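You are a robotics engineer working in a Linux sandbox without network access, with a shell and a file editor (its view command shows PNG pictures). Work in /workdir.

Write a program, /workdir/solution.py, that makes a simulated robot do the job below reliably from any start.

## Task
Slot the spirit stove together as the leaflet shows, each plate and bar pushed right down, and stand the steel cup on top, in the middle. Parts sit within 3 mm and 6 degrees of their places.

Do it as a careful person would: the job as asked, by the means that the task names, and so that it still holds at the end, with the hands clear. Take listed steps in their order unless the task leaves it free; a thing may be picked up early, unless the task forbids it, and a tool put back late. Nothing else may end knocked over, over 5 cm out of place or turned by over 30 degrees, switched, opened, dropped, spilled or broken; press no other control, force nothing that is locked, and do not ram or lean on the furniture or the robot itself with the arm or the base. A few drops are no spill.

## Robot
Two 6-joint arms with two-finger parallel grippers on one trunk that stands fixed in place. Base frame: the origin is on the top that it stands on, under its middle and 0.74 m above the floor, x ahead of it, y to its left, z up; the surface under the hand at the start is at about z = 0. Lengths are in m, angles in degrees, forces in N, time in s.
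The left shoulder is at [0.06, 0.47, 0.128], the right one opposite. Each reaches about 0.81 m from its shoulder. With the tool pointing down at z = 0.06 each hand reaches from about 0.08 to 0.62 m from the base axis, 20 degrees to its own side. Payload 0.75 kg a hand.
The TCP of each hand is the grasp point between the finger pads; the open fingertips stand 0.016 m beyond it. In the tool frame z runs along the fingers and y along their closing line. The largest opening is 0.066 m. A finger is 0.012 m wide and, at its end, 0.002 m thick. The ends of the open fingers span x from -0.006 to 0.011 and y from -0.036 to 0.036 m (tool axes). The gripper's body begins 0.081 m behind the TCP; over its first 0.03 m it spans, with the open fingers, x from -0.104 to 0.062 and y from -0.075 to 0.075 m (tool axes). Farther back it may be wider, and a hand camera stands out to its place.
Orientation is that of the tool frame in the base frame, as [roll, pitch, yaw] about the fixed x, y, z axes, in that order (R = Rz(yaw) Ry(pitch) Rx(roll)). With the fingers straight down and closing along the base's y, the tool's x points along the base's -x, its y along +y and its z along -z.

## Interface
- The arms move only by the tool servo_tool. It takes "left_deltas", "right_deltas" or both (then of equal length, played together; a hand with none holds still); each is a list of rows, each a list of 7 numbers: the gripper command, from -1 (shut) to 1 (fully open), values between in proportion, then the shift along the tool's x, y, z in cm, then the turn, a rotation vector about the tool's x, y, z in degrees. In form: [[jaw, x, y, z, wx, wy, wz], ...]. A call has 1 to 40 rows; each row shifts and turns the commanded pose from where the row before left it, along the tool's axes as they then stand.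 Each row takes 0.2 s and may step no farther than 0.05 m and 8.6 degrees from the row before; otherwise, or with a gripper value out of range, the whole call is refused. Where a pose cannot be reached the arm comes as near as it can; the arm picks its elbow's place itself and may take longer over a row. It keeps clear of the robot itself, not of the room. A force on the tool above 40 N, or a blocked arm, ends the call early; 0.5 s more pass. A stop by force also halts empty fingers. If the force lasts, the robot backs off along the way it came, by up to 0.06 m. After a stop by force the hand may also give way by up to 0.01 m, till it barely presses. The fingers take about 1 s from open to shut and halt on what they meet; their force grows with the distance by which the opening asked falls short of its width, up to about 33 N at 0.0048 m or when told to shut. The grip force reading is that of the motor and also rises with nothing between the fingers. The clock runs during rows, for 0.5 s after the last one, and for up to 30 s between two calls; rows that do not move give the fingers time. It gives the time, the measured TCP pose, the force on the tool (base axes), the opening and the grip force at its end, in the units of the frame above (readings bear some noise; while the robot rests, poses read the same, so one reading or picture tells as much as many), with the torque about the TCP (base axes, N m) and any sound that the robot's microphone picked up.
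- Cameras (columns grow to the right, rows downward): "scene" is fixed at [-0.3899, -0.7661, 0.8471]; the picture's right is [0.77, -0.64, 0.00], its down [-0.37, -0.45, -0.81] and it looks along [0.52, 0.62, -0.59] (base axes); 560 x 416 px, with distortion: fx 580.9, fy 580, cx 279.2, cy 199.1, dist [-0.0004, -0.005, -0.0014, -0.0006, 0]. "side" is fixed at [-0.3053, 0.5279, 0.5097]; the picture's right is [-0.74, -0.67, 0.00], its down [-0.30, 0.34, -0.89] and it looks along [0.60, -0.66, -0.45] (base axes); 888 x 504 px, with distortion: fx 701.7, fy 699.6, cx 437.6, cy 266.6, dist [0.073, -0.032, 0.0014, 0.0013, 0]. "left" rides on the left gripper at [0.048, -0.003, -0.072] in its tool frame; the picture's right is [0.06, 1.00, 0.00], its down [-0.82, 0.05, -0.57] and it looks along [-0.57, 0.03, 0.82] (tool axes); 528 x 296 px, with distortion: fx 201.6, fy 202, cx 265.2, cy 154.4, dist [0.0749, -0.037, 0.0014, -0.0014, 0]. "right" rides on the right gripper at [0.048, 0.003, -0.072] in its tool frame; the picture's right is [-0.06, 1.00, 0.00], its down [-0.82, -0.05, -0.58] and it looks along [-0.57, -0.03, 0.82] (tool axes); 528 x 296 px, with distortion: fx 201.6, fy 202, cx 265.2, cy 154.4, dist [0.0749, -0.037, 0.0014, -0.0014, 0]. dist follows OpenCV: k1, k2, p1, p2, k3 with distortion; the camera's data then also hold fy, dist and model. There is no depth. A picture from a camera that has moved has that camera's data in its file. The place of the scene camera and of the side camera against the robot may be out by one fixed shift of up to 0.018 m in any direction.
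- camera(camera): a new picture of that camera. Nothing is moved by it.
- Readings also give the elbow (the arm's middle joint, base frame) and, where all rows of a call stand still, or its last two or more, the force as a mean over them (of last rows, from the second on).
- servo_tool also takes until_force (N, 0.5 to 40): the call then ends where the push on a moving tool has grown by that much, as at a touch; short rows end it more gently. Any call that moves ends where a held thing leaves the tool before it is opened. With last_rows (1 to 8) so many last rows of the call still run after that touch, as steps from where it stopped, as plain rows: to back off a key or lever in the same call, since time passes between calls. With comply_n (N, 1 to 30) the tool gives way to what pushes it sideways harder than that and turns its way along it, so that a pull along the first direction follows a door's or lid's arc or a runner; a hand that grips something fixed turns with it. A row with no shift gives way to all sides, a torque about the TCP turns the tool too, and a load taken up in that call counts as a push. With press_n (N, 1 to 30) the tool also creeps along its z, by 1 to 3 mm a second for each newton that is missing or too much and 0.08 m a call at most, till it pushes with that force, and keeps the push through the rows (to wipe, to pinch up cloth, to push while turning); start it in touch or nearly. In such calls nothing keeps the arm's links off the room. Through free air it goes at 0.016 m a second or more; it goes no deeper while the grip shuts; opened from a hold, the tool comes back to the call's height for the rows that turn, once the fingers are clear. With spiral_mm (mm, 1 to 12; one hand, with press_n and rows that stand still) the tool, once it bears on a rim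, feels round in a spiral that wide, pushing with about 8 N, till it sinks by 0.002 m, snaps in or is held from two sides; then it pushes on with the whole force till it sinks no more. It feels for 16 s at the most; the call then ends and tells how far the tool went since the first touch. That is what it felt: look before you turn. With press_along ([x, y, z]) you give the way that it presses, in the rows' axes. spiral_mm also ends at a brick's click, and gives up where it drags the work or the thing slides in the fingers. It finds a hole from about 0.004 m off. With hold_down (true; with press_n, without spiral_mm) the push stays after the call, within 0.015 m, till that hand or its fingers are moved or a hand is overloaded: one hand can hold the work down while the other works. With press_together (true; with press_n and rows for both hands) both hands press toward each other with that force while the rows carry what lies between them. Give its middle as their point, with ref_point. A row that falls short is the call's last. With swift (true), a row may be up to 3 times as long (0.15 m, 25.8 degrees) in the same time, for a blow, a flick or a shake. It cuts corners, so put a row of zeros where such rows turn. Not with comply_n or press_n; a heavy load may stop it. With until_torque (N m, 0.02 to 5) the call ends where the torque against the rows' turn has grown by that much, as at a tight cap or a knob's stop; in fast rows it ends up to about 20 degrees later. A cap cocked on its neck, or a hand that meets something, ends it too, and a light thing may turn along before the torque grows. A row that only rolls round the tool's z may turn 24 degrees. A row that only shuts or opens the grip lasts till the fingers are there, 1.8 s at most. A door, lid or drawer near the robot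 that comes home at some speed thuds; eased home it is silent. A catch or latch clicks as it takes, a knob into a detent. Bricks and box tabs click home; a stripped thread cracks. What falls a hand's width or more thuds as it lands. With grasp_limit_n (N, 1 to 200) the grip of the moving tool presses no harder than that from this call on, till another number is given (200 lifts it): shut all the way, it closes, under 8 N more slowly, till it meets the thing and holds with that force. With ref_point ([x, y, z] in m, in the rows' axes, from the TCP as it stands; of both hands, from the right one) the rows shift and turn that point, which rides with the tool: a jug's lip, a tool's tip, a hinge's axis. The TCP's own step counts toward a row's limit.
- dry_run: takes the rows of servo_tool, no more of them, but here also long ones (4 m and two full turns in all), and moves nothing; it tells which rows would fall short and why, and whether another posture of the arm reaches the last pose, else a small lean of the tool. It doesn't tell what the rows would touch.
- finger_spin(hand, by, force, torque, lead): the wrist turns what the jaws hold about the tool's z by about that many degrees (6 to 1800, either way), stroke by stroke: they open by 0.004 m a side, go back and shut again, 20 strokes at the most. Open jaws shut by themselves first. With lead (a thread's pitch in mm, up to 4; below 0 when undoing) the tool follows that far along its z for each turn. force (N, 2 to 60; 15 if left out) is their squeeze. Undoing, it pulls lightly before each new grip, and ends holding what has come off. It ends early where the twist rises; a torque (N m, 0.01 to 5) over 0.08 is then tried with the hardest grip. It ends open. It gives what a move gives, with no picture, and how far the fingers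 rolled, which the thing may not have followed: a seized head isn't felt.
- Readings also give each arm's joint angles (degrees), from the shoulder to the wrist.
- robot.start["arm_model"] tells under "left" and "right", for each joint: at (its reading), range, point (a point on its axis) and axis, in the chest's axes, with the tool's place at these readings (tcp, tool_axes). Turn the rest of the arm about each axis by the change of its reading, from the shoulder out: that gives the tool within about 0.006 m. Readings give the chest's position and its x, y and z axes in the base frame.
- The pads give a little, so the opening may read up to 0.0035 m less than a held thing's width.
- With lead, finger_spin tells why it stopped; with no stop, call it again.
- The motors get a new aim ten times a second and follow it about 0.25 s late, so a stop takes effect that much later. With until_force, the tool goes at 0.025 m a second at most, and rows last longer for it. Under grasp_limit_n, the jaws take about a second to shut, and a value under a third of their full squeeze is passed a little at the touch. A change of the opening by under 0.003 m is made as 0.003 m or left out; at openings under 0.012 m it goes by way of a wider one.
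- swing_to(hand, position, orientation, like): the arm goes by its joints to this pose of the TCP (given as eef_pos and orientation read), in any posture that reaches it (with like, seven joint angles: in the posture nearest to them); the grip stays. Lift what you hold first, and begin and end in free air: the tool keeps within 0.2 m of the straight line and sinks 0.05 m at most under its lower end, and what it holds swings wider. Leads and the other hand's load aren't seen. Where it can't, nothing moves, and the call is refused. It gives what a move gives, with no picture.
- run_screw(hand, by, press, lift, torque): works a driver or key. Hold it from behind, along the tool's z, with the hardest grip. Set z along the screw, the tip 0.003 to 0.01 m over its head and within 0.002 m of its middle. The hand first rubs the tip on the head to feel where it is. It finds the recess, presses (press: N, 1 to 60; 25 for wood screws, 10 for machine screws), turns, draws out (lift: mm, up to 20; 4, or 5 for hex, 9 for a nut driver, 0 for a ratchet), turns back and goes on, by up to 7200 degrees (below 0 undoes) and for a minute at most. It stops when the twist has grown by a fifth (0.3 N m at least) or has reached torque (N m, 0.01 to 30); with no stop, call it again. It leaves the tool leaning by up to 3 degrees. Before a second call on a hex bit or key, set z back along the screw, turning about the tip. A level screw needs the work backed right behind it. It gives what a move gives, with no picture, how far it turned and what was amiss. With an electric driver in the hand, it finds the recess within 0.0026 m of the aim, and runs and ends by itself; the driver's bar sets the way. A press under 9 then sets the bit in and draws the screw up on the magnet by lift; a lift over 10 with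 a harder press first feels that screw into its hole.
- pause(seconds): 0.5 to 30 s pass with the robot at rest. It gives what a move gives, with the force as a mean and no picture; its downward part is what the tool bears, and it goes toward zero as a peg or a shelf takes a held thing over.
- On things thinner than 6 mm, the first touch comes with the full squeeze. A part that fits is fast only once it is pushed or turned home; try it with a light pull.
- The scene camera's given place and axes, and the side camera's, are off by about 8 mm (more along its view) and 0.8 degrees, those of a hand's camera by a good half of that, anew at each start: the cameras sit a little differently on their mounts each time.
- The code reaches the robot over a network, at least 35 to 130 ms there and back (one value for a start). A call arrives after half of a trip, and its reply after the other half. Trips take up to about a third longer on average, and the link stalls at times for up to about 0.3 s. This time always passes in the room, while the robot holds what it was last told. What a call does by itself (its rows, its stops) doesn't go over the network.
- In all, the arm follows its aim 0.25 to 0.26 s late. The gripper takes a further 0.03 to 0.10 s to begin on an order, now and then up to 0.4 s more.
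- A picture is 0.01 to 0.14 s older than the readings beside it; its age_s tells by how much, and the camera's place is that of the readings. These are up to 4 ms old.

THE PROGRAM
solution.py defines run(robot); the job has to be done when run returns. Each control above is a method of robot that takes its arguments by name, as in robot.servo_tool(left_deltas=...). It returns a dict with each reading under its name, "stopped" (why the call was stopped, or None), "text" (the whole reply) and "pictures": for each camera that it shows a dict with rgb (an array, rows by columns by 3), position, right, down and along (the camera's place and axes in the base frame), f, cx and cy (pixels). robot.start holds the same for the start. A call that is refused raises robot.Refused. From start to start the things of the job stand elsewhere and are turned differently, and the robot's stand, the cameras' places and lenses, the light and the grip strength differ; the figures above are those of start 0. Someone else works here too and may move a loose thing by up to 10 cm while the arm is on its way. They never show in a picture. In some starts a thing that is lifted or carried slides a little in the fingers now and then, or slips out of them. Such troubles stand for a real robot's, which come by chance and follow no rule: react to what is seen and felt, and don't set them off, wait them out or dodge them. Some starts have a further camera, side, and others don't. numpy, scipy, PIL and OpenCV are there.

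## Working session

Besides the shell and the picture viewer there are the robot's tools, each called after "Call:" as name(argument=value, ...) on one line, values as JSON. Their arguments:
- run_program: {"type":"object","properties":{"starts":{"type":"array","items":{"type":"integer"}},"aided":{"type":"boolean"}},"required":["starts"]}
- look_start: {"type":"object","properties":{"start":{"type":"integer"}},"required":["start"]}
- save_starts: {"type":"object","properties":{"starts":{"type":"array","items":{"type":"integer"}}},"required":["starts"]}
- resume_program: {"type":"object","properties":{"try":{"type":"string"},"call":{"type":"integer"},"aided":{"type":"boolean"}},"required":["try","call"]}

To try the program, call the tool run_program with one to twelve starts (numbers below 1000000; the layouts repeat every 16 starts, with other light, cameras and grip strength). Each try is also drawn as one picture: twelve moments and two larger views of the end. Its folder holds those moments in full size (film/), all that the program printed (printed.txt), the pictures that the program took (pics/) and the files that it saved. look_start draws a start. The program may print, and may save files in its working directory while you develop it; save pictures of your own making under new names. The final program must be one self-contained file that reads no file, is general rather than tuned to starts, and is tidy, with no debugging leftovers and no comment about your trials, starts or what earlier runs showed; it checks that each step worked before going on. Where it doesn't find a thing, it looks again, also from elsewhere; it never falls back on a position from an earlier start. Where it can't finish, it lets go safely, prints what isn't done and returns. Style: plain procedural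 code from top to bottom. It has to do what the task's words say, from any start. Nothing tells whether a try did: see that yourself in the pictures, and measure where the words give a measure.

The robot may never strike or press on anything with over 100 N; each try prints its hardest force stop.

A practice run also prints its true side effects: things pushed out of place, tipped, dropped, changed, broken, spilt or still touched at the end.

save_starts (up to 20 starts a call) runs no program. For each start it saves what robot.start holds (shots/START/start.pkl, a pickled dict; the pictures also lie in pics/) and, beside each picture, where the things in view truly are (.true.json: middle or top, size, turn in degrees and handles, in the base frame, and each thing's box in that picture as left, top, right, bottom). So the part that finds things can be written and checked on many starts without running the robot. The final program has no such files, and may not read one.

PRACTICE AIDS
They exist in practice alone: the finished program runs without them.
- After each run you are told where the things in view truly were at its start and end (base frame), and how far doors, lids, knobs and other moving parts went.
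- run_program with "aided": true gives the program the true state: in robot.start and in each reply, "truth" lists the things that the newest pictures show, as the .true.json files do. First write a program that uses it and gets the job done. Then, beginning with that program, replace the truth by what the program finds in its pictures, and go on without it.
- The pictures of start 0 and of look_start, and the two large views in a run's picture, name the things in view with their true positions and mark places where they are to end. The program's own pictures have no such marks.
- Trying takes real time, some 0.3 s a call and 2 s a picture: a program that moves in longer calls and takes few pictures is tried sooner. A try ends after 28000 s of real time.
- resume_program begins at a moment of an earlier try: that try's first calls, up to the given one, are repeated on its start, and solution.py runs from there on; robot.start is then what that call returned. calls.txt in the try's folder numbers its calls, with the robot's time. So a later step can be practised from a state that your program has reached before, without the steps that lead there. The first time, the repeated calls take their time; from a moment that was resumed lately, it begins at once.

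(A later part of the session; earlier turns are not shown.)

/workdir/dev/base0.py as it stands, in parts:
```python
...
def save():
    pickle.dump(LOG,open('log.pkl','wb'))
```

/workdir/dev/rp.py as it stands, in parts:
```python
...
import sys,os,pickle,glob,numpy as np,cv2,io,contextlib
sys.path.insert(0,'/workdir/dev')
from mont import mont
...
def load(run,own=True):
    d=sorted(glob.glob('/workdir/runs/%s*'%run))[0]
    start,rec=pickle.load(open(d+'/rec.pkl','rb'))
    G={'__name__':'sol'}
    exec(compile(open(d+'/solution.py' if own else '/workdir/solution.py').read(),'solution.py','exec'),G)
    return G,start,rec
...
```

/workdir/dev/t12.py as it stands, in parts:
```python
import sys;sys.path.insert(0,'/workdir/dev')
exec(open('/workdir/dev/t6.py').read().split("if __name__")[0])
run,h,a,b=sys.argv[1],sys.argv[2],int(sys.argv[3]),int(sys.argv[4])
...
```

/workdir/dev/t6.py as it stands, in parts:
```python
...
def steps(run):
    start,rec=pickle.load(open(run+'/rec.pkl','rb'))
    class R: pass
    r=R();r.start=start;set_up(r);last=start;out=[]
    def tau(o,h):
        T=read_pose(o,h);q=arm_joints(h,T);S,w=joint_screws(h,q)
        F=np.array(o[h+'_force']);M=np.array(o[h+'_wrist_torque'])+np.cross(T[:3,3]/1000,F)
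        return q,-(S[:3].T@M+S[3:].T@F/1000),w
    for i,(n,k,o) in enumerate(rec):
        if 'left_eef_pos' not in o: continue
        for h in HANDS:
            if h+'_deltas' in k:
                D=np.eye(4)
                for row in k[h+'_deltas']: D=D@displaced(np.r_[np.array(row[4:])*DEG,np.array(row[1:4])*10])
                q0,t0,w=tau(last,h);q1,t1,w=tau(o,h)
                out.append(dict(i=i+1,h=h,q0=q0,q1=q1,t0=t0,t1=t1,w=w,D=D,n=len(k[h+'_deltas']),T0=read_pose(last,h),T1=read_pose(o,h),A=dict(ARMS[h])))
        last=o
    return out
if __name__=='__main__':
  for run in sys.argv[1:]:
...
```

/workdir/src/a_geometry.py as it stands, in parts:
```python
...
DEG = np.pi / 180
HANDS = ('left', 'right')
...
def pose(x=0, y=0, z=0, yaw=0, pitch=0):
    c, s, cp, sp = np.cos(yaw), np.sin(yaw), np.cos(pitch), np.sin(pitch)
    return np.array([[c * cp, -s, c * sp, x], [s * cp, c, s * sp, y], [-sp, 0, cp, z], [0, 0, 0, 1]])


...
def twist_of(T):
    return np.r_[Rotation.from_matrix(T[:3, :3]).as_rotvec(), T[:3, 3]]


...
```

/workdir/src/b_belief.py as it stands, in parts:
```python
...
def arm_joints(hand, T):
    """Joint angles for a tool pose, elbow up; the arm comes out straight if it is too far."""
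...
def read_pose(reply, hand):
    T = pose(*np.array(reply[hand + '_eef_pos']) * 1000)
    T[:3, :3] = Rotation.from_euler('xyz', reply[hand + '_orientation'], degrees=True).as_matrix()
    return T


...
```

```bash
cd /workdir && export OMP_NUM_THREADS=1 OPENBLAS_NUM_THREADS=1; cat > dev/t13.py <<'E'
import sys,glob;sys.path.insert(0,'/workdir/dev')
exec(open('/workdir/dev/t6.py').read().split("if __name__")[0])
rows=[];LIM=[]
for run in sorted(glob.glob('/workdir/runs/01[456]_*')):
    start,rec=pickle.load(open(run+'/rec.pkl','rb'))
    S=steps(run)
    for h in HANDS:
        C=read_pose(start,h);seq=[]
        for s in [s for s in S if s['h']==h]:
            C0=C;C=C@s['D'];d=C[:3,3]-C0[:3,3]
            pure=norm(twist_of(s['D'])[:3])<1e-9 and d[2]<-1
            F=rec[s['i']-1][2][h+'_force'][2]
            lead=(arm_joints(h,C)-s['q1'])/DEG;dq=(s['q1']-s['q0'])/DEG
            if F<7.5: LIM.append(np.r_[lead,dq,s['w'],HANDS.index(h),int(run.split('start')[1]),s['i']])
            if pure and F<7:
                a=s['q1'][0];R=pose(yaw=a)[:3,:3].T
                seq.append(np.r_[R@d,R@(s['T1'][:3,3]-s['T0'][:3,3]),lead])
            elif seq:
                if len(seq)>3: rows.append(np.array(seq))
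                seq=[]
print(len(rows),sum(map(len,rows)))
for ax,n in((0,'radial'),(1,'tangent'),(2,'z')):
    for k in(1,2,3,5,8):
        d=np.concatenate([(lambda e:e[k:]-e[:-k])(np.cumsum(r[:,3+ax]-r[:,ax])) for r in rows if len(r)>k]);print(n,k,'mean %.2f sd %.2f'%(d.mean(),d.std()),end=' | ')
    X=np.concatenate([np.c_[r[2:,ax],r[1:-1,ax],r[1:-1,3+ax]-r[1:-1,ax],r[:-2,3+ax]-r[:-2,ax],r[2:,2],r[2:,3+ax]] for r in rows])
    c=np.linalg.lstsq(X[:,:-1],X[:,-1],rcond=None)[0];print('\n   ',c,(X[:,:-1]@c-X[:,-1]).std())
L=np.array(LIM);np.save('/tmp/L.npy',L)
for j in range(6):
    for sg in(1,-1):
        m=L[:,6+j]*sg>0.5;print('joint',j,sg,'n',m.sum(),'lead pct',np.percentile(L[m,j],[10,25,50,75,90]), 'vs weight',np.polyfit(L[m,12+j],L[m,j],1) if L[m,12+j].std()>1e-3 else '')
for st in(5,0,2,9,11):
  for h in(0,1):
    m=(L[:,19]==st)&(L[:,18]==h)
    print(st,h,[np.round([np.median(L[m&(L[:,6+j]*sg>0.5),j]) for sg in(1,-1)],2).tolist() for j in range(6)])
E
python3 dev/t13.py
```

```text
76 704
radial 1 mean 0.09 sd 0.54 | radial 2 mean 0.15 sd 0.71 | radial 3 mean 0.18 sd 0.79 | radial 5 mean 0.18 sd 0.86 | radial 8 mean 0.18 sd 1.00 | 
    [ 0.74 -0.01 -0.23 -0.09 -0.02] 0.4911195622768301
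tangent 1 mean -0.02 sd 0.37 | tangent 2 mean -0.04 sd 0.60 | tangent 3 mean -0.04 sd 0.75 | tangent 5 mean -0.01 sd 0.93 | tangent 8 mean 0.13 sd 1.07 | 
    [0.7  0.16 0.29 0.07 0.  ] 0.260746750927936
z 1 mean 0.43 sd 1.15 | z 2 mean 0.88 sd 1.57 | z 3 mean 1.32 sd 1.86 | z 5 mean 2.42 sd 2.46 | z 8 mean 4.43 sd 3.30 | 
    [ 0.44  0.03 -0.01  0.03  0.44] 1.0626754050911267
joint 0 1 n 157 lead pct [-0.92 -0.21 -0.    0.16  0.34] vs weight 
joint 0 -1 n 176 lead pct [-0.43 -0.28 -0.11  0.08  0.64] vs weight 
joint 1 1 n 463 lead pct [0.33 0.54 0.77 0.97 1.11] vs weight [-0.06  1.19]
joint 1 -1 n 248 lead pct [-1.84 -1.55 -1.04 -0.41 -0.07] vs weight [-0.19  0.34]
joint 2 1 n 735 lead pct [-0.02  0.16  0.34  0.52  0.72] vs weight [0.04 0.15]
joint 2 -1 n 396 lead pct [-0.99 -0.77 -0.56 -0.33 -0.13] vs weight [ 0.04 -0.76]
joint 3 1 n 190 lead pct [-0.47 -0.22  0.25  0.54  0.84] vs weight [0.2  0.19]
joint 3 -1 n 181 lead pct [-0.58 -0.39 -0.05  0.35  0.87] vs weight [0.34 0.  ]
joint 4 1 n 482 lead pct [-0.19  0.04  0.22  0.41  0.6 ] vs weight [0.1  0.22]
joint 4 -1 n 873 lead pct [-0.58 -0.45 -0.28 -0.11  0.04] vs weight [-0.41 -0.26]
joint 5 1 n 205 lead pct [-0.55 -0.21  0.1   0.32  0.47] vs weight 
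joint 5 -1 n 205 lead pct [-0.77 -0.51 -0.24  0.01  0.32] vs weight 
5 0 [[0.13, -0.11], [0.87, -0.87], [0.41, -0.51], [0.09, -0.34], [0.15, -0.33], [0.23, -0.1]]
5 1 [[-0.05, 0.02], [0.88, -0.88], [0.32, -0.4], [0.09, 0.1], [0.09, -0.3], [0.04, -0.16]]
0 0 [[0.0, -0.02], [0.68, -1.1], [0.28, -0.67], [0.34, -0.11], [0.39, -0.04], [-0.03, -0.15]]
0 1 [[-0.12, -0.31], [0.81, -1.11], [0.35, -0.72], [0.54, 0.13], [0.24, -0.32], [0.04, -0.28]]
2 0 [[-0.15, -0.26], [0.87, -0.86], [0.29, -0.58], [0.14, -0.09], [0.22, -0.28], [0.12, -0.51]]
2 1 [[-0.01, -0.24], [0.82, -1.02], [0.37, -0.61], [0.51, 0.01], [0.18, -0.39], [-0.08, -0.27]]
9 0 [[-0.07, -0.07], [0.43, -1.39], [0.4, -0.58], [0.12, 0.11], [0.27, -0.21], [0.01, -0.29]]
9 1 [[-0.04, -0.18], [1.1, -0.44], [0.15, -0.8], [0.45, 0.09], [0.31, -0.28], [-0.14, -0.34]]
11 0 [[-0.25, -0.08], [0.87, -1.06], [0.25, -0.52], [0.2, -0.02], [0.27, -0.15], [0.14, -0.21]]
11 1 [[0.17, -0.08], [0.58, -1.38], [0.46, -0.33], [0.51, -0.07], [0.2, -0.34], [0.27, -0.27]]
```

```bash
cd /workdir && ls && wc -l src/*.py && cat dev/build.sh
```

```text
dev
pics
runs
shots
solution.py
src
start0
v
  204 src/a_geometry.py
  170 src/b_belief.py
  314 src/c_vision.py
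  241 src/d_motion.py
  121 src/e_plan.py
  303 src/f_job.py
 1353 total
#!/bin/bash
cd /workdir; cat src/[a-f]_*.py > solution.py
[ "$1" = dev ] && cat dev/hook.py >> solution.py
python3 -m py_compile solution.py && rm -rf __pycache__; wc -l solution.py
```

```bash
cd /workdir && cat src/a_*.py
```

```text
"""Slots the spirit stove together and stands the cup on it.

The hand cameras find the things by colour and measure them by fitting edge models. A Kalman
filter joins these measurements into the places of the things and the errors of the two arms.
One hand carries each part while the other watches it go in. Lengths are in mm, angles in
radians, and poses are 4 x 4 matrices.
"""
import cv2
import numpy as np
from numpy.linalg import inv, norm
from scipy.spatial.transform import Rotation

DEG = np.pi / 180
HANDS = ('left', 'right')
OTHER = {'left': 'right', 'right': 'left'}
ARMS = {}
THINGS = {}
STATE = {}


# ---------------------------------------------------------------- poses

def pose(x=0, y=0, z=0, yaw=0, pitch=0):
    c, s, cp, sp = np.cos(yaw), np.sin(yaw), np.cos(pitch), np.sin(pitch)
    return np.array([[c * cp, -s, c * sp, x], [s * cp, c, s * sp, y], [-sp, 0, cp, z], [0, 0, 0, 1]])


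def displaced(twist):
    """The pose for a rotation vector followed by a shift, six numbers in all."""
    T = pose(*twist[3:])
    T[:3, :3] = Rotation.from_rotvec(twist[:3]).as_matrix()
    return T


def twist_of(T):
    return np.r_[Rotation.from_matrix(T[:3, :3]).as_rotvec(), T[:3, 3]]


def adjoint(T):
    """Turns a small twist in the frame T into one in the frame that T is given in."""
    A = np.zeros((6, 6))
    A[:3, :3] = A[3:, 3:] = T[:3, :3]
    A[3:, :3] = np.cross(T[:3, 3], T[:3, :3].T).T
    return A


def moved(T, points):
    return points @ T[:3, :3].T + T[:3, 3]


def spread(turn, shift):
    """Covariance of a twist from its deviations in degrees and mm."""
    return np.diag(np.r_[np.ones(3) * turn * DEG, np.ones(3) * shift] ** 2)


# ---------------------------------------------------------------- shapes

def grid(xs, ys, zs):
    return np.stack(np.meshgrid(xs, ys, zs), -1).reshape(-1, 3).astype(float)


def around(radius, z, count=40):
    a = np.arange(count) * 2 * np.pi / count
    return np.c_[radius * np.cos(a), radius * np.sin(a), np.full(count, z)]


def loop(points):
    return list(np.stack([points, np.roll(points, -1, 0)], 1))


def circles(*sizes):
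    return [edge for radius, z in sizes for edge in loop(around(radius, z))]


def rectangle(x, y):
    return [(-x, -y), (x, -y), (x, y), (-x, y)]


def prism(outline, axis, low, high):
    a, b = (np.insert(np.array(outline, float), axis, end, 1) for end in (low, high))
    return loop(a) + loop(b) + list(np.stack([a, b], 1))


def make_shape(size, edges, boxes=(), tubes=(), marks=(), turns=2, grey=None):
    """A model: half length, half width and height; edges; solid boxes and tubes (inner and outer radius,
    foot, top); colour marks (colour, weight, points); in how many turns it looks alike; its grey part."""
    return dict(size=np.array(size, float), edges=np.array(edges, float), tubes=tubes, marks=marks, turns=turns,
                boxes=np.sort(np.array(boxes, float).reshape(-1, 2, 3), 1), grey=grey)


def channels(places, half, foot, top):
    """Edges and boxes of the pairs of chamfered rails that a plate stands between."""
    edges, boxes = [], []
    for y in places:
        for s in (-1, 1):
            section = [(1.8, foot), (1.8, top - 2), (3.8, top), (6.9, top), (6.9, foot)]
            edges += prism([(y + s * a, z) for a, z in section], 0, -half, half)
            boxes += [[(-half, y + s * a, foot), (half, y + s * 6.9, z)] for a, z in section[1:3]]
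    return edges, boxes


def pan_shape():
    edges, boxes = channels((-60, 60), 30, 6, 22)
    top = make_shape((0, 0, 0), [], boxes + [[(-71.15, -81.65, 13.7), (71.15, 81.65, 14.3)]])
    edges += prism(rectangle(71, 81.5), 2, 3.8, 14)
    edges += circles((32.8, 6), (32.8, 13), (30.8, 13), (28.7, 11), (28.7, 6))
    for inset, z in ((3, 14), (5, 12), (5, 6)):
        edges += loop(np.insert(rectangle(71 - inset, 81.5 - inset), 2, z, 1))
        for s in (-1, 1):
            boxes += [[(s * 71, -81.5, 4), (s * (71 - inset), 81.5, z)], [(-71, s * 81.5, 4), (71, s * (81.5 - inset), z)]]
    boxes += [[(-71, -81.5, 3.8), (71, 81.5, 6)]]
    along = np.linspace(-1, 1, 5)
    inside = np.r_[grid(along * 65, (-76, 76), 10), grid((-65, 65), along * 76, 10), grid((-40, 40), (-40, 0, 40), 10)]
    outside = np.r_[grid(along * 65, (-90, 90), 10), grid((-80, 80), along * 76, 10)]
    return make_shape((71, 81.5, 16), edges, boxes, [(30.8, 32.8, 5, 13), (28.7, 32.8, 5, 11)],
                      [('dark', 1, inside), ('dark', -1, outside)], grey=top)


def rack_shape():
    edges, boxes = channels((-50, 0, 50), 54.8, 12, 21)
    return make_shape((55, 70, 21), edges + prism(rectangle(54.8, 69.8), 2, 0, 12), boxes + [[(-55, -70, 0), (55, 70, 12)]])


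def plate_shape(half, height, colour, top, bottom, holes=()):
    """A plate 3 mm thick with chamfered cuts (middle, half width, depth) in its top and bottom."""
    def side(cuts):
        points = [(-half, 0)]
        for x, w, d in cuts:
            points += [(x - w - 2, 0), (x - w, 2), (x - w, d), (x + w, d), (x + w, 2), (x + w + 2, 0)]
        return points + [(half, 0)]

    outline = side(bottom) + [(x, height - z) for x, z in side(top)[::-1]]
    edges = prism(outline, 1, -1.5, 1.5)
    edges += [e for x, z in holes for y in (-1.5, 1.5) for e in loop(around(4, y, 10)[:, [0, 2, 1]] + (x, 0, z))]
    xs = sorted({round(x, 2) for x, z in outline})
    boxes = []
        low, high = (np.interp((a + b) / 2, *zip(*side(cuts))) for cuts in (bottom, top))
        boxes.append([(max(a - 0.2, -half), -1.5, low), (min(b + 0.2, half), 1.5, height - high)])
    xs, zs = np.linspace(5 - half, half - 5, 8), (height - 2, height * 0.6)
    if colour == 'grey':
        marks = [(colour, 0.5, grid(xs, 0, height))]
    else:
        marks = [(colour, 1, grid(xs, 0, zs)), (colour, -0.5, grid((-half - 7, half + 7), 0, zs))]
    return make_shape((half, 1.5, height), edges, boxes, marks=marks)


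def make_shapes():
    notch, cross = [(0, 2, 7)], [(0, 2, 13.7)]
    side = plate_shape(65, 76, 'green', [(-50, 2, 38.7), *notch, (50, 2, 38.7)], [],
                       [(x, z) for x in (-28, -14, 14, 28) for z in (32, 56)])
    return {
        'pan': pan_shape(), 'first rack': rack_shape(), 'second rack': rack_shape(),
        'first side plate': side, 'second side plate': side,
        'vent plate': plate_shape(75, 76, 'grey', notch, [(-60, 2, 38.5), (60, 2, 38.5)],
                                  [(x, z) for x in range(-36, 37, 18) for z in (22, 40)]),
        'door plate': plate_shape(75, 76, 'grey', notch, [(-60, 2, 38.5), (0, 28, 42), (60, 2, 38.5)]),
        'long bar': plate_shape(72, 26, 'red', cross, [(-60, 2, 7), (60, 2, 7)]),
        'short bar': plate_shape(62, 26, 'dark', [], [(-50, 2, 7), *cross, (50, 2, 7)]),
        'burner': make_shape((28, 28, 38), circles((28, 0), (28, 27.8), (26, 30), (21, 30), (21, 37), (19.8, 38), (14, 38)),
                             tubes=[(0, 28, 0, 27.8), (0, 21, 30, 37), (0, 26, 27.8, 30), (0, 19.8, 37, 38)], turns=24,
                             marks=[('gold', 1, np.r_[around(22, 30, 10), around(10, 30, 4)]), ('gold', -1, around(42, 20, 12))]),
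        'flame ring': make_shape((25.5, 25.5, 16), circles((25.5, 0), (25.5, 16), (22, 16), (22, 0)),
                                 tubes=[(22, 25.5, 0, 16)], turns=24,
                                 marks=[('grey', 1.5, around(23.7, 16, 24)), ('grey', -0.8, around(15, 16, 10)),
                                        ('grey', -0.8, around(33, 16, 16))]),
        'cup': make_shape((32, 32, 70), circles((32, 0), (32, 70), (30.5, 70), (30.5, 3)),
                          tubes=[(30.5, 32, 0, 70), (0, 32, 0, 3)], turns=24,
                          marks=[('grey', 1, np.r_[around(28, 70, 16), around(12, 70, 4)]), ('grey', -1, around(38, 70, 16))]),
    }


def finger_edges(width):
    """The outline of the two fingertips that the hand's own camera sees, in the tool frame."""
    one = np.array([[(13.2, 9.7, -5.2), (9, 0.8, 15.6)], [(7, 0.03, 15.6), (-1, -0.1, 15.2)],
                    [(-1, -0.1, 15.2), (-10.4, 2.4, -11.2)]]) + (0, width / 2, 0)
    return np.r_[one, one * (1, -1, 1)]


def hand_shape(width):
    """Rough boxes round a gripper, for what it hides from the other hand's camera."""
    boxes = [[(-66, -78, -135), (64, 78, -78)], [(-106, -35, -150), (40, 35, -78)], [(-40, -40, -230), (40, 40, -130)]]
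    for s in (-1, 1):
        for half, thick, z in ((9, 7, 17), (13, 13, 4), (18, 24, -12), (25, 40, -30)):
            boxes.append([(3 - half, s * (width / 2 - 1), -80), (3 + half, s * (width / 2 + thick), z)])
    return make_shape((0, 0, 0), [], boxes)


def hidden(shape, points, eye):
    """Which of the points the solid hides from the eye, all in the solid's frame."""
    d = eye - points
    d = np.where(np.abs(d) < 1e-6, 1e-6, d)
    a = (shape['boxes'][None, :, 0] + 0.15 - points[:, None]) / d[:, None]
    b = (shape['boxes'][None, :, 1] - 0.15 - points[:, None]) / d[:, None]
    out = (np.maximum(np.minimum(a, b).max(2), 0) < np.minimum(np.maximum(a, b).min(2), 1)).any(1)
    for inner, outer, foot, top in shape['tubes']:
        a, b = (foot + 0.15 - points[:, 2]) / d[:, 2], (top - 0.15 - points[:, 2]) / d[:, 2]
        a, b = np.maximum(np.minimum(a, b), 0), np.minimum(np.maximum(a, b), 1)
        nearest = np.clip(-(points[:, :2] * d[:, :2]).sum(1) / (d[:, :2] ** 2).sum(1), a, b)
        at_a, at_b, least = (norm(points[:, :2] + t[:, None] * d[:, :2], axis=1) for t in (a, b, nearest))
        out |= (a < b) & (least < outer - 0.25) & (np.maximum(at_a, at_b) > inner + 0.15)
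    return out
```

```bash
cd /workdir && cat src/b_*.py
```

```text
# ---------------------------------------------------------------- arms and what is known of them

AXES = (2, 1, 1, 2, 1, 2)
LEAST = np.array([-150, -98, 24, -110, 14, -167]) * DEG
MOST = np.array([150, 65, 168, 110, 121, 167]) * DEG


def arm_frames(hand, q):
    """The frames of waist, shoulder, elbow, forearm, wrist and tool for the joint angles q."""
    arm = ARMS[hand]
    upper, fore, tool = arm['lengths']
    frames = [pose(*arm['shoulder'], yaw=q[0])]
    for link in (pose(pitch=q[1] + arm['lean']), pose(z=upper, pitch=q[2] - arm['lean']),
                 pose(z=fore, yaw=q[3]), pose(pitch=q[4]), pose(z=tool, yaw=q[5])):
        frames.append(frames[-1] @ link)
    return np.array(frames)


def arm_joints(hand, T):
    """Joint angles for a tool pose, elbow up; the arm comes out straight if it is too far."""
    arm = ARMS[hand]
    upper, fore, tool = arm['lengths']
    w = T[:3, 3] - tool * T[:3, 2] - arm['shoulder']
    bend = np.arccos(np.clip((w @ w - upper ** 2 - fore ** 2) / (2 * upper * fore), -1, 1))
    rise = np.arctan2(np.hypot(w[0], w[1]), w[2]) - np.arctan2(fore * np.sin(bend), upper + fore * np.cos(bend))
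    waist = np.arctan2(w[1], w[0])
    R = pose(yaw=waist, pitch=rise + bend)[:3, :3].T @ T[:3, :3]
    return np.array([waist, rise - arm['lean'], bend + arm['lean'], np.arctan2(R[1, 2], R[0, 2]),
                     np.arccos(np.clip(R[2, 2], -1, 1)), np.arctan2(R[2, 1], -R[2, 0])])


def joint_screws(hand, q):
    """The twist of each joint, and the torque (N m) that the arm's weight puts on it."""
    frames = arm_frames(hand, q)
    axes, at = frames[range(6), :3, AXES], frames[:, :3, 3]
    lumps = np.array([at[2], at[3], 0.55 * at[3] + 0.45 * at[5]])
    levers = np.array([(lumps[first:] - at[j]).sum(0) for j, first in enumerate((0, 0, 1, 2, 2, 2))])
    weight = 0.009 * (axes[:, 1] * levers[:, 0] - axes[:, 0] * levers[:, 1])
    return np.c_[axes, np.cross(at, axes)].T, weight


def joint_errors(hand, q):
    """How far the joints truly stand from their readings: a fixed offset and a sag."""
    error = ARMS[hand]['error']
    return error[:6] + error[6:] * joint_screws(hand, q)[1]


def readings_for(hand, T):
    """The joint readings at which the gripper truly has the pose T."""
    q = arm_joints(hand, T @ inv(THINGS[hand + ' gripper']['pose']))
    return q - joint_errors(hand, q)


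def located(name, joints=None):
    """A thing's pose, and how it changes with the filter's numbers. Things ride on one another."""
    if name is None:
        return np.eye(4), np.zeros((6, len(STATE['cov'])))
    if name in HANDS:
        q = (joints or STATE['joints'])[name]
        screws, weight = joint_screws(name, q)
        change = located(None)[1]
        change[:, ARMS[name]['slot']] = np.c_[screws, screws * weight]
        return arm_frames(name, q + joint_errors(name, q))[-1], change
    thing = THINGS[name]
    T, change = located(thing['on'], joints)
    T = T @ thing['pose']
    change[:, thing['slot']] = adjoint(T)
    return T, change


def where(name, joints=None):
    return located(name, joints)[0]


def carried_by(name):
    return [other for other, thing in THINGS.items() if thing['on'] == name and thing['shape']]


def known(name):
    """Whether the thing, or what it rides on, has been found."""
    return name is None or name in HANDS or (THINGS[name]['pose'] is not None and known(THINGS[name]['on']))


def assign(name, on, T, cov):
    """Notes that a thing has the pose T on another, and forgets what was known of it before."""
    thing = THINGS[name]
    thing.update(on=on, pose=T)
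    STATE['cov'][thing['slot']] = STATE['cov'][:, thing['slot']] = 0
    loosen(name, cov)


def loosen(name, cov):
    slot = THINGS[name]['slot']
    STATE['cov'][slot, slot] += cov


def learn(change, pull, info):
    """Kalman update with a measurement of a twist, given in information form."""
    cov = STATE['cov']
    gain = cov @ change.T @ inv(np.eye(6) + info @ change @ cov @ change.T)
    cov = cov - gain @ info @ change @ cov
    STATE['cov'] = (cov + cov.T) / 2
    shift_belief(gain @ pull)


def shift_belief(step):
    for arm in ARMS.values():
        arm['error'] = arm['error'] + step[arm['slot']]
    for thing in THINGS.values():
        if thing['pose'] is not None:
            thing['pose'] = thing['pose'] @ displaced(step[thing['slot']])


def age_belief(joints):
    """What the arm model leaves unexplained at a gripper fades as the posture changes."""
    for hand, arm in ARMS.items():
        gripper = THINGS[hand + ' gripper']
        keep = 0.95 * np.exp(-norm(joints[hand] - arm['seen at']) / (40 * DEG))
        arm['seen at'] = joints[hand]
        gripper['pose'] = displaced(twist_of(gripper['pose']) * keep)
        STATE['cov'][gripper['slot']] *= keep
        STATE['cov'][:, gripper['slot']] *= keep
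        loosen(hand + ' gripper', spread(0.2, 0.45) * (1 - keep ** 2))


def read_pose(reply, hand):
    T = pose(*np.array(reply[hand + '_eef_pos']) * 1000)
    T[:3, :3] = Rotation.from_euler('xyz', reply[hand + '_orientation'], degrees=True).as_matrix()
    return T


def note(reply):
    """Keeps the readings of a reply."""
    STATE['joints'] = {hand: arm_joints(hand, read_pose(reply, hand)) for hand in HANDS}
    for hand, arm in ARMS.items():
        arm.update(width=reply[hand + '_width'] * 1000, push=reply[hand + '_force'][2])
    return reply


def set_up(robot):
    start = robot.start
    shapes = make_shapes()
    names = list(shapes) + [hand + part for hand in HANDS for part in (' gripper', ' camera')]
    STATE.update(robot=robot, cov=np.zeros((24 + 6 * len(names),) * 2))
    for i, name in enumerate(names):
        THINGS[name] = dict(shape=shapes.get(name), on=None, pose=None, slot=slice(24 + 6 * i, 30 + 6 * i))
    for i, hand in enumerate(HANDS):
        model = start['arm_model'][hand]
        chain = np.array([model['point'][1], model['point'][3], model['point'][5], model['tcp']]) * 1000
        links = np.diff(chain, axis=0)
        outward = np.cross(model['axis'][1], (0, 0, 1))
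        slot = slice(12 * i, 12 * i + 12)
        ARMS[hand] = dict(shoulder=chain[0] + np.array(start['chest position']) * 1000, lengths=norm(links, axis=1),
                          lean=np.arctan2(links[0] @ outward, links[0, 2]) - model['at'][1] * DEG, slot=slot,
                          error=np.zeros(12), way=np.zeros(6), opening=66)
        ARMS[hand]['seen at'] = np.zeros(6)
        STATE['cov'][slot, slot] = np.diag((np.array([1, 1, 1, 2.2, 2.2, 2.2, 0, 0.2, 0.3, 1.5, 1.5, 0]) * DEG) ** 2)
        picture = start['pictures'][hand]
        u, _, v = np.linalg.svd(np.c_[picture['right'], picture['down'], picture['along']])
        camera = pose(*np.array(picture['position']) * 1000)
        camera[:3, :3] = u @ v
        assign(hand + ' gripper', hand, np.eye(4), spread(0.2, 0.45))
        assign(hand + ' camera', hand + ' gripper', inv(read_pose(start, hand)) @ camera, spread(0.45, np.array([3, 3, 6])))
    for rack, parts in (('first rack', ('long bar', 'first side plate', 'vent plate')),
                        ('second rack', ('short bar', 'door plate', 'second side plate'))):
        for part, y in zip(parts, (-50, 0, 50)):
            assign(part, rack, pose(0, y, 12), spread(np.array([0.4, 0.1, 0.15]), np.array([0.7, 0.2, 0.1])))
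    note(start)
```

```bash
cd /workdir && cat src/c_*.py
```

```text
# ---------------------------------------------------------------- measuring in pictures

ON_TABLE = spread(np.array([0.08, 0.08, 40]), np.array([80, 80, 0.15]))
PUSHED = spread(np.array([0, 0, 2]), np.array([3.5, 3.5, 0]))
SHIFTED = spread(2, 2.5)
ENOUGH = 0.42


def project(shot, points):
    """Pixels of points given in the camera's frame."""
    z = np.maximum(points[..., 2], 1)
    x, y = points[..., 0] / z, points[..., 1] / z
    r = np.minimum(x * x + y * y, 2.6)
    k = shot['dist']
    scale = 1 + k[0] * r + k[1] * r * r
    return np.stack([shot['f'] * (x * scale + 2 * k[2] * x * y + k[3] * (r + 2 * x * x)) + shot['cx'],
                     shot['fy'] * (y * scale + k[2] * (r + 2 * y * y) + 2 * k[3] * x * y) + shot['cy']], -1)


def pick(image, pixels, border=cv2.BORDER_CONSTANT, blend=cv2.INTER_LINEAR):
    return cv2.remap(image, pixels.astype(np.float32), None, blend, borderMode=border)


def edge_samples(shot, shape, T, solids, gap):
    """Points every few pixels along the edges in view. T and the solids' poses are in the camera's frame."""
    eye = inv(T)[:3, 3]
    edges = [shape['edges']]
    for _, radius, foot, top in shape['tubes'][:2]:
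        for s in (-1, 1):
            a = np.arctan2(eye[1], eye[0]) + s * np.arccos(radius / max(np.hypot(eye[0], eye[1]), radius))
            edges.append([[(radius * np.cos(a), radius * np.sin(a), z) for z in (foot, top)]])
    edges = moved(T, np.concatenate(edges))
    run = edges[:, 1] - edges[:, 0]
    count = np.clip(np.round(norm(run, axis=1) * shot['f'] / norm(edges.mean(1), axis=1) / gap), 1, 80).astype(int)
    k = np.repeat(np.arange(len(edges)), count)
    step = run[k] / count[k, None]
    points = edges[k, 0] + step * (np.arange(len(k)) - np.repeat(np.cumsum(count) - count, count) + 0.5)[:, None]
    pixels = project(shot, points)
    along = project(shot, points + step / 2) - project(shot, points - step / 2)
    length = norm(along, axis=1)
    seen = (points[:, 2] > 15) & (length > 0.3) & (pick(shot['free'], pixels[None])[0] > 0.99)
    for solid, at in solids:
        back = inv(at)
        seen[seen] = ~hidden(solid, moved(back, points[seen]), back[:3, 3])
    points, length = points[seen], length[seen]
    normal = along[seen, ::-1] * (1, -1) / length[:, None]
    inward = np.full(len(points), np.nan)
    if shape['grey']:
        aside = np.c_[normal * points[:, 2:] / shot['f'], np.zeros(len(points))]
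        before, after = (hidden(shape['grey'], moved(inv(T), 3 * (points + s * aside)), eye) for s in (-1, 1))
        inward = after.astype(float) - before
    return points, pixels[seen], normal, length, inward


def picture_edges(shot, pixels, normal, inward, reach):
    """Places and strengths of the picture's edges along each sample's normal, every half pixel.
    On the pan's outline they count only where wood gives way to grey, which shadows do not."""
    d = np.arange(-reach - 1.5, reach + 1.6, 0.5)
    line = pixels[:, None] + d[None, :, None] * normal[:, None]
    aside = normal[:, None, ::-1] * (1, -1)
    colour = sum(pick(shot['image'], line + s * aside, cv2.BORDER_REPLICATE, cv2.INTER_CUBIC) for s in (-1, 0, 1)) / 3
    colour = np.maximum(colour, 0)
    slope = norm(colour[:, 2:] - colour[:, :-2], axis=2)
    a, b, c = slope[:, 1:-3], slope[:, 2:-2], slope[:, 3:-1]
    peak = (b > a) & (b >= c)
    place = d[3:-3] + 0.25 * (a - c) / np.minimum(a - 2 * b + c, -1e-6) * peak
    strength = peak * b * b / (b * b + 0.64 * (colour[:, 3:-3].mean(2) + 4))
    grey = np.log((colour[..., 2] + 10) / (colour[..., 0] + 10)) / 0.4
    jump = grey[:, 6:] - grey[:, :-6]
    outline, inner = np.abs(inward) == 1, inward == 0
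    strength[outline] *= 0.1 + 1.4 * np.clip(jump[outline] * inward[outline, None], 0, 1)
    strength[inner] *= 0.15 + 0.85 * np.exp(-(jump[inner] / 0.7) ** 2)
    return place, strength


def nearest_edges(place, strength, reach, blur):
    """For every offset of each sample: the place and weight of the picture edge that it would take."""
    d = np.arange(-reach, reach + 0.1, 0.5)
    taken, weight = place.copy(), np.zeros_like(strength)
    most = min(int(6 * blur), len(d) - 1)
    for k in range(-most, most + 1):
        source, target = slice(max(k, 0), len(d) + min(k, 0)), slice(max(-k, 0), len(d) + min(-k, 0))
        offer = strength[:, source] * np.exp(-0.5 * ((place[:, source] - d[target]) / blur) ** 2)
        taken[:, target] = np.where(offer > weight[:, target], place[:, source], taken[:, target])
        weight[:, target] = np.maximum(offer, weight[:, target])
    weight[:, [0, -1]] = 0
    return taken, weight


def common_error(T, middle, radius):
    """Covariance of the pose error left when all edges of a patch of that radius in pixels are off alike."""
    cov = spread(0.15 / radius / DEG, norm(middle) / 2000)
    cov[3:, 3:] += np.outer(middle, middle) * (0.2 / radius) ** 2
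    carry = adjoint(inv(T) @ pose(*middle))
    return carry @ cov @ carry.T


def fit_edges(shot, members, T0, cov, solids=()):
    """Fits a rigid group of shapes to the picture from many starts round the pose T0.
    Gives the twist from T0, its information, the share of edge found and the length in view."""
    rng = np.random.default_rng(0)
    size, axes = np.linalg.eigh(cov)
    root = axes * np.sqrt(np.maximum(size, 1e-12))
    x = np.zeros(6)
    for stage in range(3):
        T = T0 @ displaced(root @ x)
        placed = [(shape, T @ local) for shape, local in members]
        samples = [edge_samples(shot, shape, at, placed + list(solids), 4 if stage < 2 else 3) for shape, at in placed]
        points, pixels, normal, length, inward = (np.concatenate(column) for column in zip(*samples))
        if length.sum() < 40:
            return dict(twist=np.zeros(6), info=np.zeros((6, 6)), bias=np.zeros((6, 6)), share=0, length=0)
        push = np.stack([((project(shot, points + e) - pixels) * normal).sum(1) * 20 for e in np.eye(3) / 20], 1)
        by_twist = np.c_[np.cross(points, push), push] @ adjoint(T)
        slope = by_twist @ root
        doubt = np.median(norm(slope, axis=1))
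        if stage == 0:
            starts = np.r_[[x], rng.normal(size=(300, 6)) * 1.2]
            reach, blurs = int(np.clip(3 * doubt + 3, 6, 40)), [b for b in (6, 3.5) if b < doubt] + [2, 1.2, 0.8]
        elif stage == 1:
            near = inv(np.eye(6) + slope.T @ slope / len(slope) * 6 / min(doubt, 3) ** 2)
            starts, reach, blurs = np.r_[[x], rng.multivariate_normal(x, near, 120)], 8, [1.2, 0.8]
        else:
            starts, reach, blurs = x[None], 3, [0.8, 0.7]
        place, strength = picture_edges(shot, pixels, normal, inward, reach)
        each = np.arange(len(slope))
        squares = (slope[:, :, None] * slope[:, None]).reshape(-1, 36)
        for blur in blurs:
            taken, weight = nearest_edges(place, strength * length[:, None] / 12, reach, blur)
            for _ in range(3):
                k = np.clip((((starts - x) @ slope.T + reach) * 2 + 0.5).astype(int), 0, 4 * reach)
                w = weight[each, k] / (0.6 * blur) ** 2
                pull = (w * (taken[each, k] + slope @ x)) @ slope
                starts = np.linalg.solve((w @ squares).reshape(-1, 6, 6) + np.eye(6), pull[..., None])[..., 0]
            order = np.argsort(0.5 * (starts ** 2).sum(1) - w.sum(1) * blur ** 2)
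            starts, w = starts[order[:max(len(starts) // 2, 1)]], w[order[0]]
        x = starts[0]
    return dict(twist=root @ x, info=(by_twist * w[:, None]).T @ by_twist, length=length.sum(),
                bias=common_error(T, points.mean(0), norm(pixels.std(0))), share=w.sum() * 0.42 ** 2 * 12 / length.sum())


def free_view(shot):
    """1 where the picture is not taken up by the hand's own fingers."""
    rows, columns = shot['rgb'].shape[:2]
    free = np.zeros((rows, columns), np.uint8)
    free[3:-3, 3:-3] = 1
    if shot['widths']:
        tips = project(shot, moved(inv(THINGS[shot['hand'] + ' camera']['pose']), finger_edges(shot['widths'][shot['hand']])))
        for (back, corner), _, (heel, pad) in tips.reshape(2, 3, 2, 2):
            knee = corner + 2.2 * (back - corner)
            out = np.array([np.sign(back[0] - corner[0]) * columns, 0])
            foot = heel + 5 * (pad - heel)
            cv2.fillPoly(free, [np.array([heel, corner, knee, knee + out, foot + out, foot]).round().astype(np.int32)], 0)
        free = cv2.erode(free, np.ones((7, 7)))
    return free.astype(np.float32)


def find_fingers(shot):
    """The fingertips tell how the camera truly sits on the gripper."""
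    camera = THINGS[shot['hand'] + ' camera']
    change = located(None)[1]
    change[:, camera['slot']] = -adjoint(camera['pose'])
    cov = change @ STATE['cov'] @ change.T + spread(0.1, 0.5)
    fingers = make_shape((0, 0, 0), finger_edges(shot['widths'][shot['hand']]))
    fit = fit_edges(dict(shot, free=free_view(dict(shot, widths=None))), [(fingers, np.eye(4))], inv(camera['pose']), cov)
    if fit['share'] > 0.65:
        learn(change, (fit['info'] + inv(cov)) @ fit['twist'] / 2, fit['info'] / 2)
    return fit['share'] > 0.65


def make_shot(hand, picture):
    shot = dict(picture, hand=hand, joints=STATE['joints'], widths={h: ARMS[h]['width'] for h in HANDS},
                image=cv2.GaussianBlur(picture['rgb'].astype(np.float32), (0, 0), 0.5))
    shot['free'] = free_view(shot)
    return shot


def expected(shot, name):
    """Where a thing should be in the camera's frame, and how that changes with the filter's numbers."""
    camera, camera_change = located(shot['hand'] + ' camera', shot['joints'])
    T, change = located(name, shot['joints'])
    return inv(camera) @ T, adjoint(inv(T)) @ (change - camera_change)


def fit_thing(shot, name, slack, trust=0):
    """Fits a thing, with all that rides on it, allowing it that much slack from where it should be."""
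    other, joints = OTHER[shot['hand']], shot['joints']
    back = inv(where(shot['hand'] + ' camera', joints))
    T, change = expected(shot, name)
    cov = change @ STATE['cov'] @ change.T
    search = inv(cov + slack) + trust
    group = [name] + carried_by(name)
    members = [(THINGS[n]['shape'], inv(T) @ back @ where(n, joints)) for n in group]
    solids = [(THINGS[n]['shape'], back @ where(n, joints)) for n in THINGS
              if THINGS[n]['shape'] and n not in group and known(n)]
    solids.append((hand_shape(shot['widths'][other]), back @ where(other + ' gripper', joints)))
    fit = fit_edges(shot, members, T, inv(search), solids)
    damping = inv(np.eye(6) + fit['info'] @ fit['bias'])
    twist, info, slope = fit['twist'], damping @ fit['info'], damping @ search @ fit['twist']
    unmoved = inv(inv(cov) + info) @ (info @ twist + slope)
    surprise = (unmoved - twist) @ info @ (unmoved - twist) + unmoved @ inv(cov) @ unmoved
    return dict(fit, shot=shot, name=name, seen=T @ displaced(twist), info=info, slope=slope, surprise=surprise)


def absorb(fit, weight=1):
    T, change = expected(fit['shot'], fit['name'])
    learn(change, weight * (fit['info'] @ twist_of(inv(T) @ fit['seen']) + fit['slope']), weight * fit['info'])


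def measure(shot, name, slack):
    """Measures a thing where it should be. False if the picture does not show it there."""
    fit = fit_thing(shot, name, slack)
    if fit['share'] < ENOUGH:
        return False
    if fit['surprise'] > 12:
        staying = fit_thing(shot, name, 0)
        if staying['share'] > max(ENOUGH, fit['share'] - 0.07) and staying['surprise'] < 25:
            fit = staying
        else:
            loosen(name, slack + np.outer(fit['twist'], fit['twist']) * (np.outer(np.diag(slack), np.diag(slack)) > 0))
    absorb(fit)
    return True


# ---------------------------------------------------------------- finding things by colour

CELL = 3
TABLE_X, TABLE_Y = np.arange(-60, 720, CELL), np.arange(-600, 760, CELL)


def table_view(shot, image, z):
    """An image laid out on the level plane at height z."""
    camera = where(shot['hand'] + ' camera', shot['joints'])
    points = moved(inv(camera), np.stack(np.meshgrid(TABLE_X, TABLE_Y, [z], indexing='ij'), -1)[:, :, 0])
    return pick(image, np.where(points[..., 2:] > 15, project(shot, points), -9))


def colour_maps(shot):
    """How much each pixel has of the things' colours, judged against the wood of the table."""
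    light = np.log(cv2.GaussianBlur(shot['image'], (0, 0), 0.5) + 6)
    wood = table_view(shot, shot['free'], 0) > 0.99
    wood &= (TABLE_X[:, None] > 60) & (TABLE_X[:, None] < 500)
    light = light - np.median(table_view(shot, light, 0)[wood], axis=0)
    blue, green = light[..., 2] - light[..., 0], light[..., 1] - light[..., 0]
    maps = dict(grey=blue / 0.45, dark=np.minimum(blue / 0.35, -light.mean(2) / 0.35), red=(-green - 0.15) / 0.3,
                green=np.minimum((green - 0.08) / 0.12, (green - 0.5 * blue - 0.08) / 0.15),
                gold=np.minimum((-blue - 0.25) / 0.3, (green + 0.35) / 0.15))
    return {colour: (np.clip(value, 0, 1) * shot['free']).astype(np.float32) for colour, value in maps.items()}


def likely_places(shot, name):
    """The best few (score, pose) for a thing on the table, going by its colour marks."""
    maps = colour_maps(shot)
    marks = list(THINGS[name]['shape']['marks'])
    for part in carried_by(name):
        marks += [(colour, weight, moved(THINGS[part]['pose'], points)) for colour, weight, points in THINGS[part]['shape']['marks']]
    layers = {key: table_view(shot, maps[key[0]], key[1])
              for key in {(colour, round(p[2])) for colour, _, points in marks for p in points}}
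    rim = 42
    rows, columns = len(TABLE_X) - 2 * rim, len(TABLE_Y) - 2 * rim
    best, best_yaw = np.full((rows, columns), -9.0), np.zeros((rows, columns))
    for yaw in [0] if THINGS[name]['shape']['turns'] > 2 else np.arange(0, 360, 6) * DEG:
        score = np.zeros((rows, columns), np.float32)
        for colour, weight, points in marks:
            for x, y, z in moved(pose(yaw=yaw), points):
                i, j = rim + round(x / CELL), rim + round(y / CELL)
                score += layers[colour, round(z)][i:i + rows, j:j + columns] * np.float32(weight / len(points))
        best_yaw[score > best] = yaw
        best = np.maximum(best, score)
    best /= sum(weight for _, weight, _ in marks if weight > 0) or 1
    places = []
    for _ in range(3):
        i, j = np.unravel_index(best.argmax(), best.shape)
        places.append((best[i, j], pose(TABLE_X[rim + i], TABLE_Y[rim + j], 0, best_yaw[i, j])))
        best[max(i - 8, 0):i + 9, max(j - 8, 0):j + 9] = -9
    return places


def detect(shots, name):
    """Looks for a thing all over the table in these pictures, and notes its place if it is there."""
    thing, before = THINGS[name], dict(THINGS[name])
    others = [where(n)[:2, 3] for n in carried_by(None) if n != name and known(n)]
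    places = [(score, T, shot) for shot in shots for score, T in likely_places(shot, name)
              if score > 0.2 and all(norm(T[:2, 3] - other) > 45 for other in others)]
    cov, found = STATE['cov'].copy(), []
    for score, T, shot in sorted(places, key=lambda place: -place[0])[:4]:
        assign(name, None, T, ON_TABLE)
        ray = (inv(T) @ where(shot['hand'] + ' camera', shot['joints']))[:3, 3]
        trust = np.diag([0, 0, (4 * DEG) ** -2, 0, 0, 0])
        trust[3:, 3:] = (np.eye(3) - np.outer(ray, ray) / (ray @ ray)) / 4 ** 2
        fit = fit_thing(shot, name, 0, trust)
        if fit['share'] > ENOUGH:
            found.append((score * fit['share'], T, fit))
    if not found:
        thing.update(before)
        STATE['cov'] = cov
        return False
    _, T, fit = max(found, key=lambda entry: entry[0])
    assign(name, None, T, ON_TABLE)
    age_belief(fit['shot']['joints'])
    absorb(fit)
    return True


def find_handle(shot):
    """Adds up, for every direction from the cup's middle, how much it looks like the top of the handle."""
    grey = colour_maps(shot)['grey']
    camera = inv(where(shot['hand'] + ' camera', shot['joints']))
    middle = where('cup')[:2, 3]
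    for i in range(len(STATE['handle'])):
        at = camera @ pose(*middle, yaw=i * 3 * DEG)
        left, bar, right = (pick(grey, project(shot, moved(at, grid(range(37, 53, 3), y, 62)))[None]) for y in (-7, 0, 7))
        STATE['handle'][i] += np.mean(np.maximum(bar - np.maximum(left, right), 0))
```

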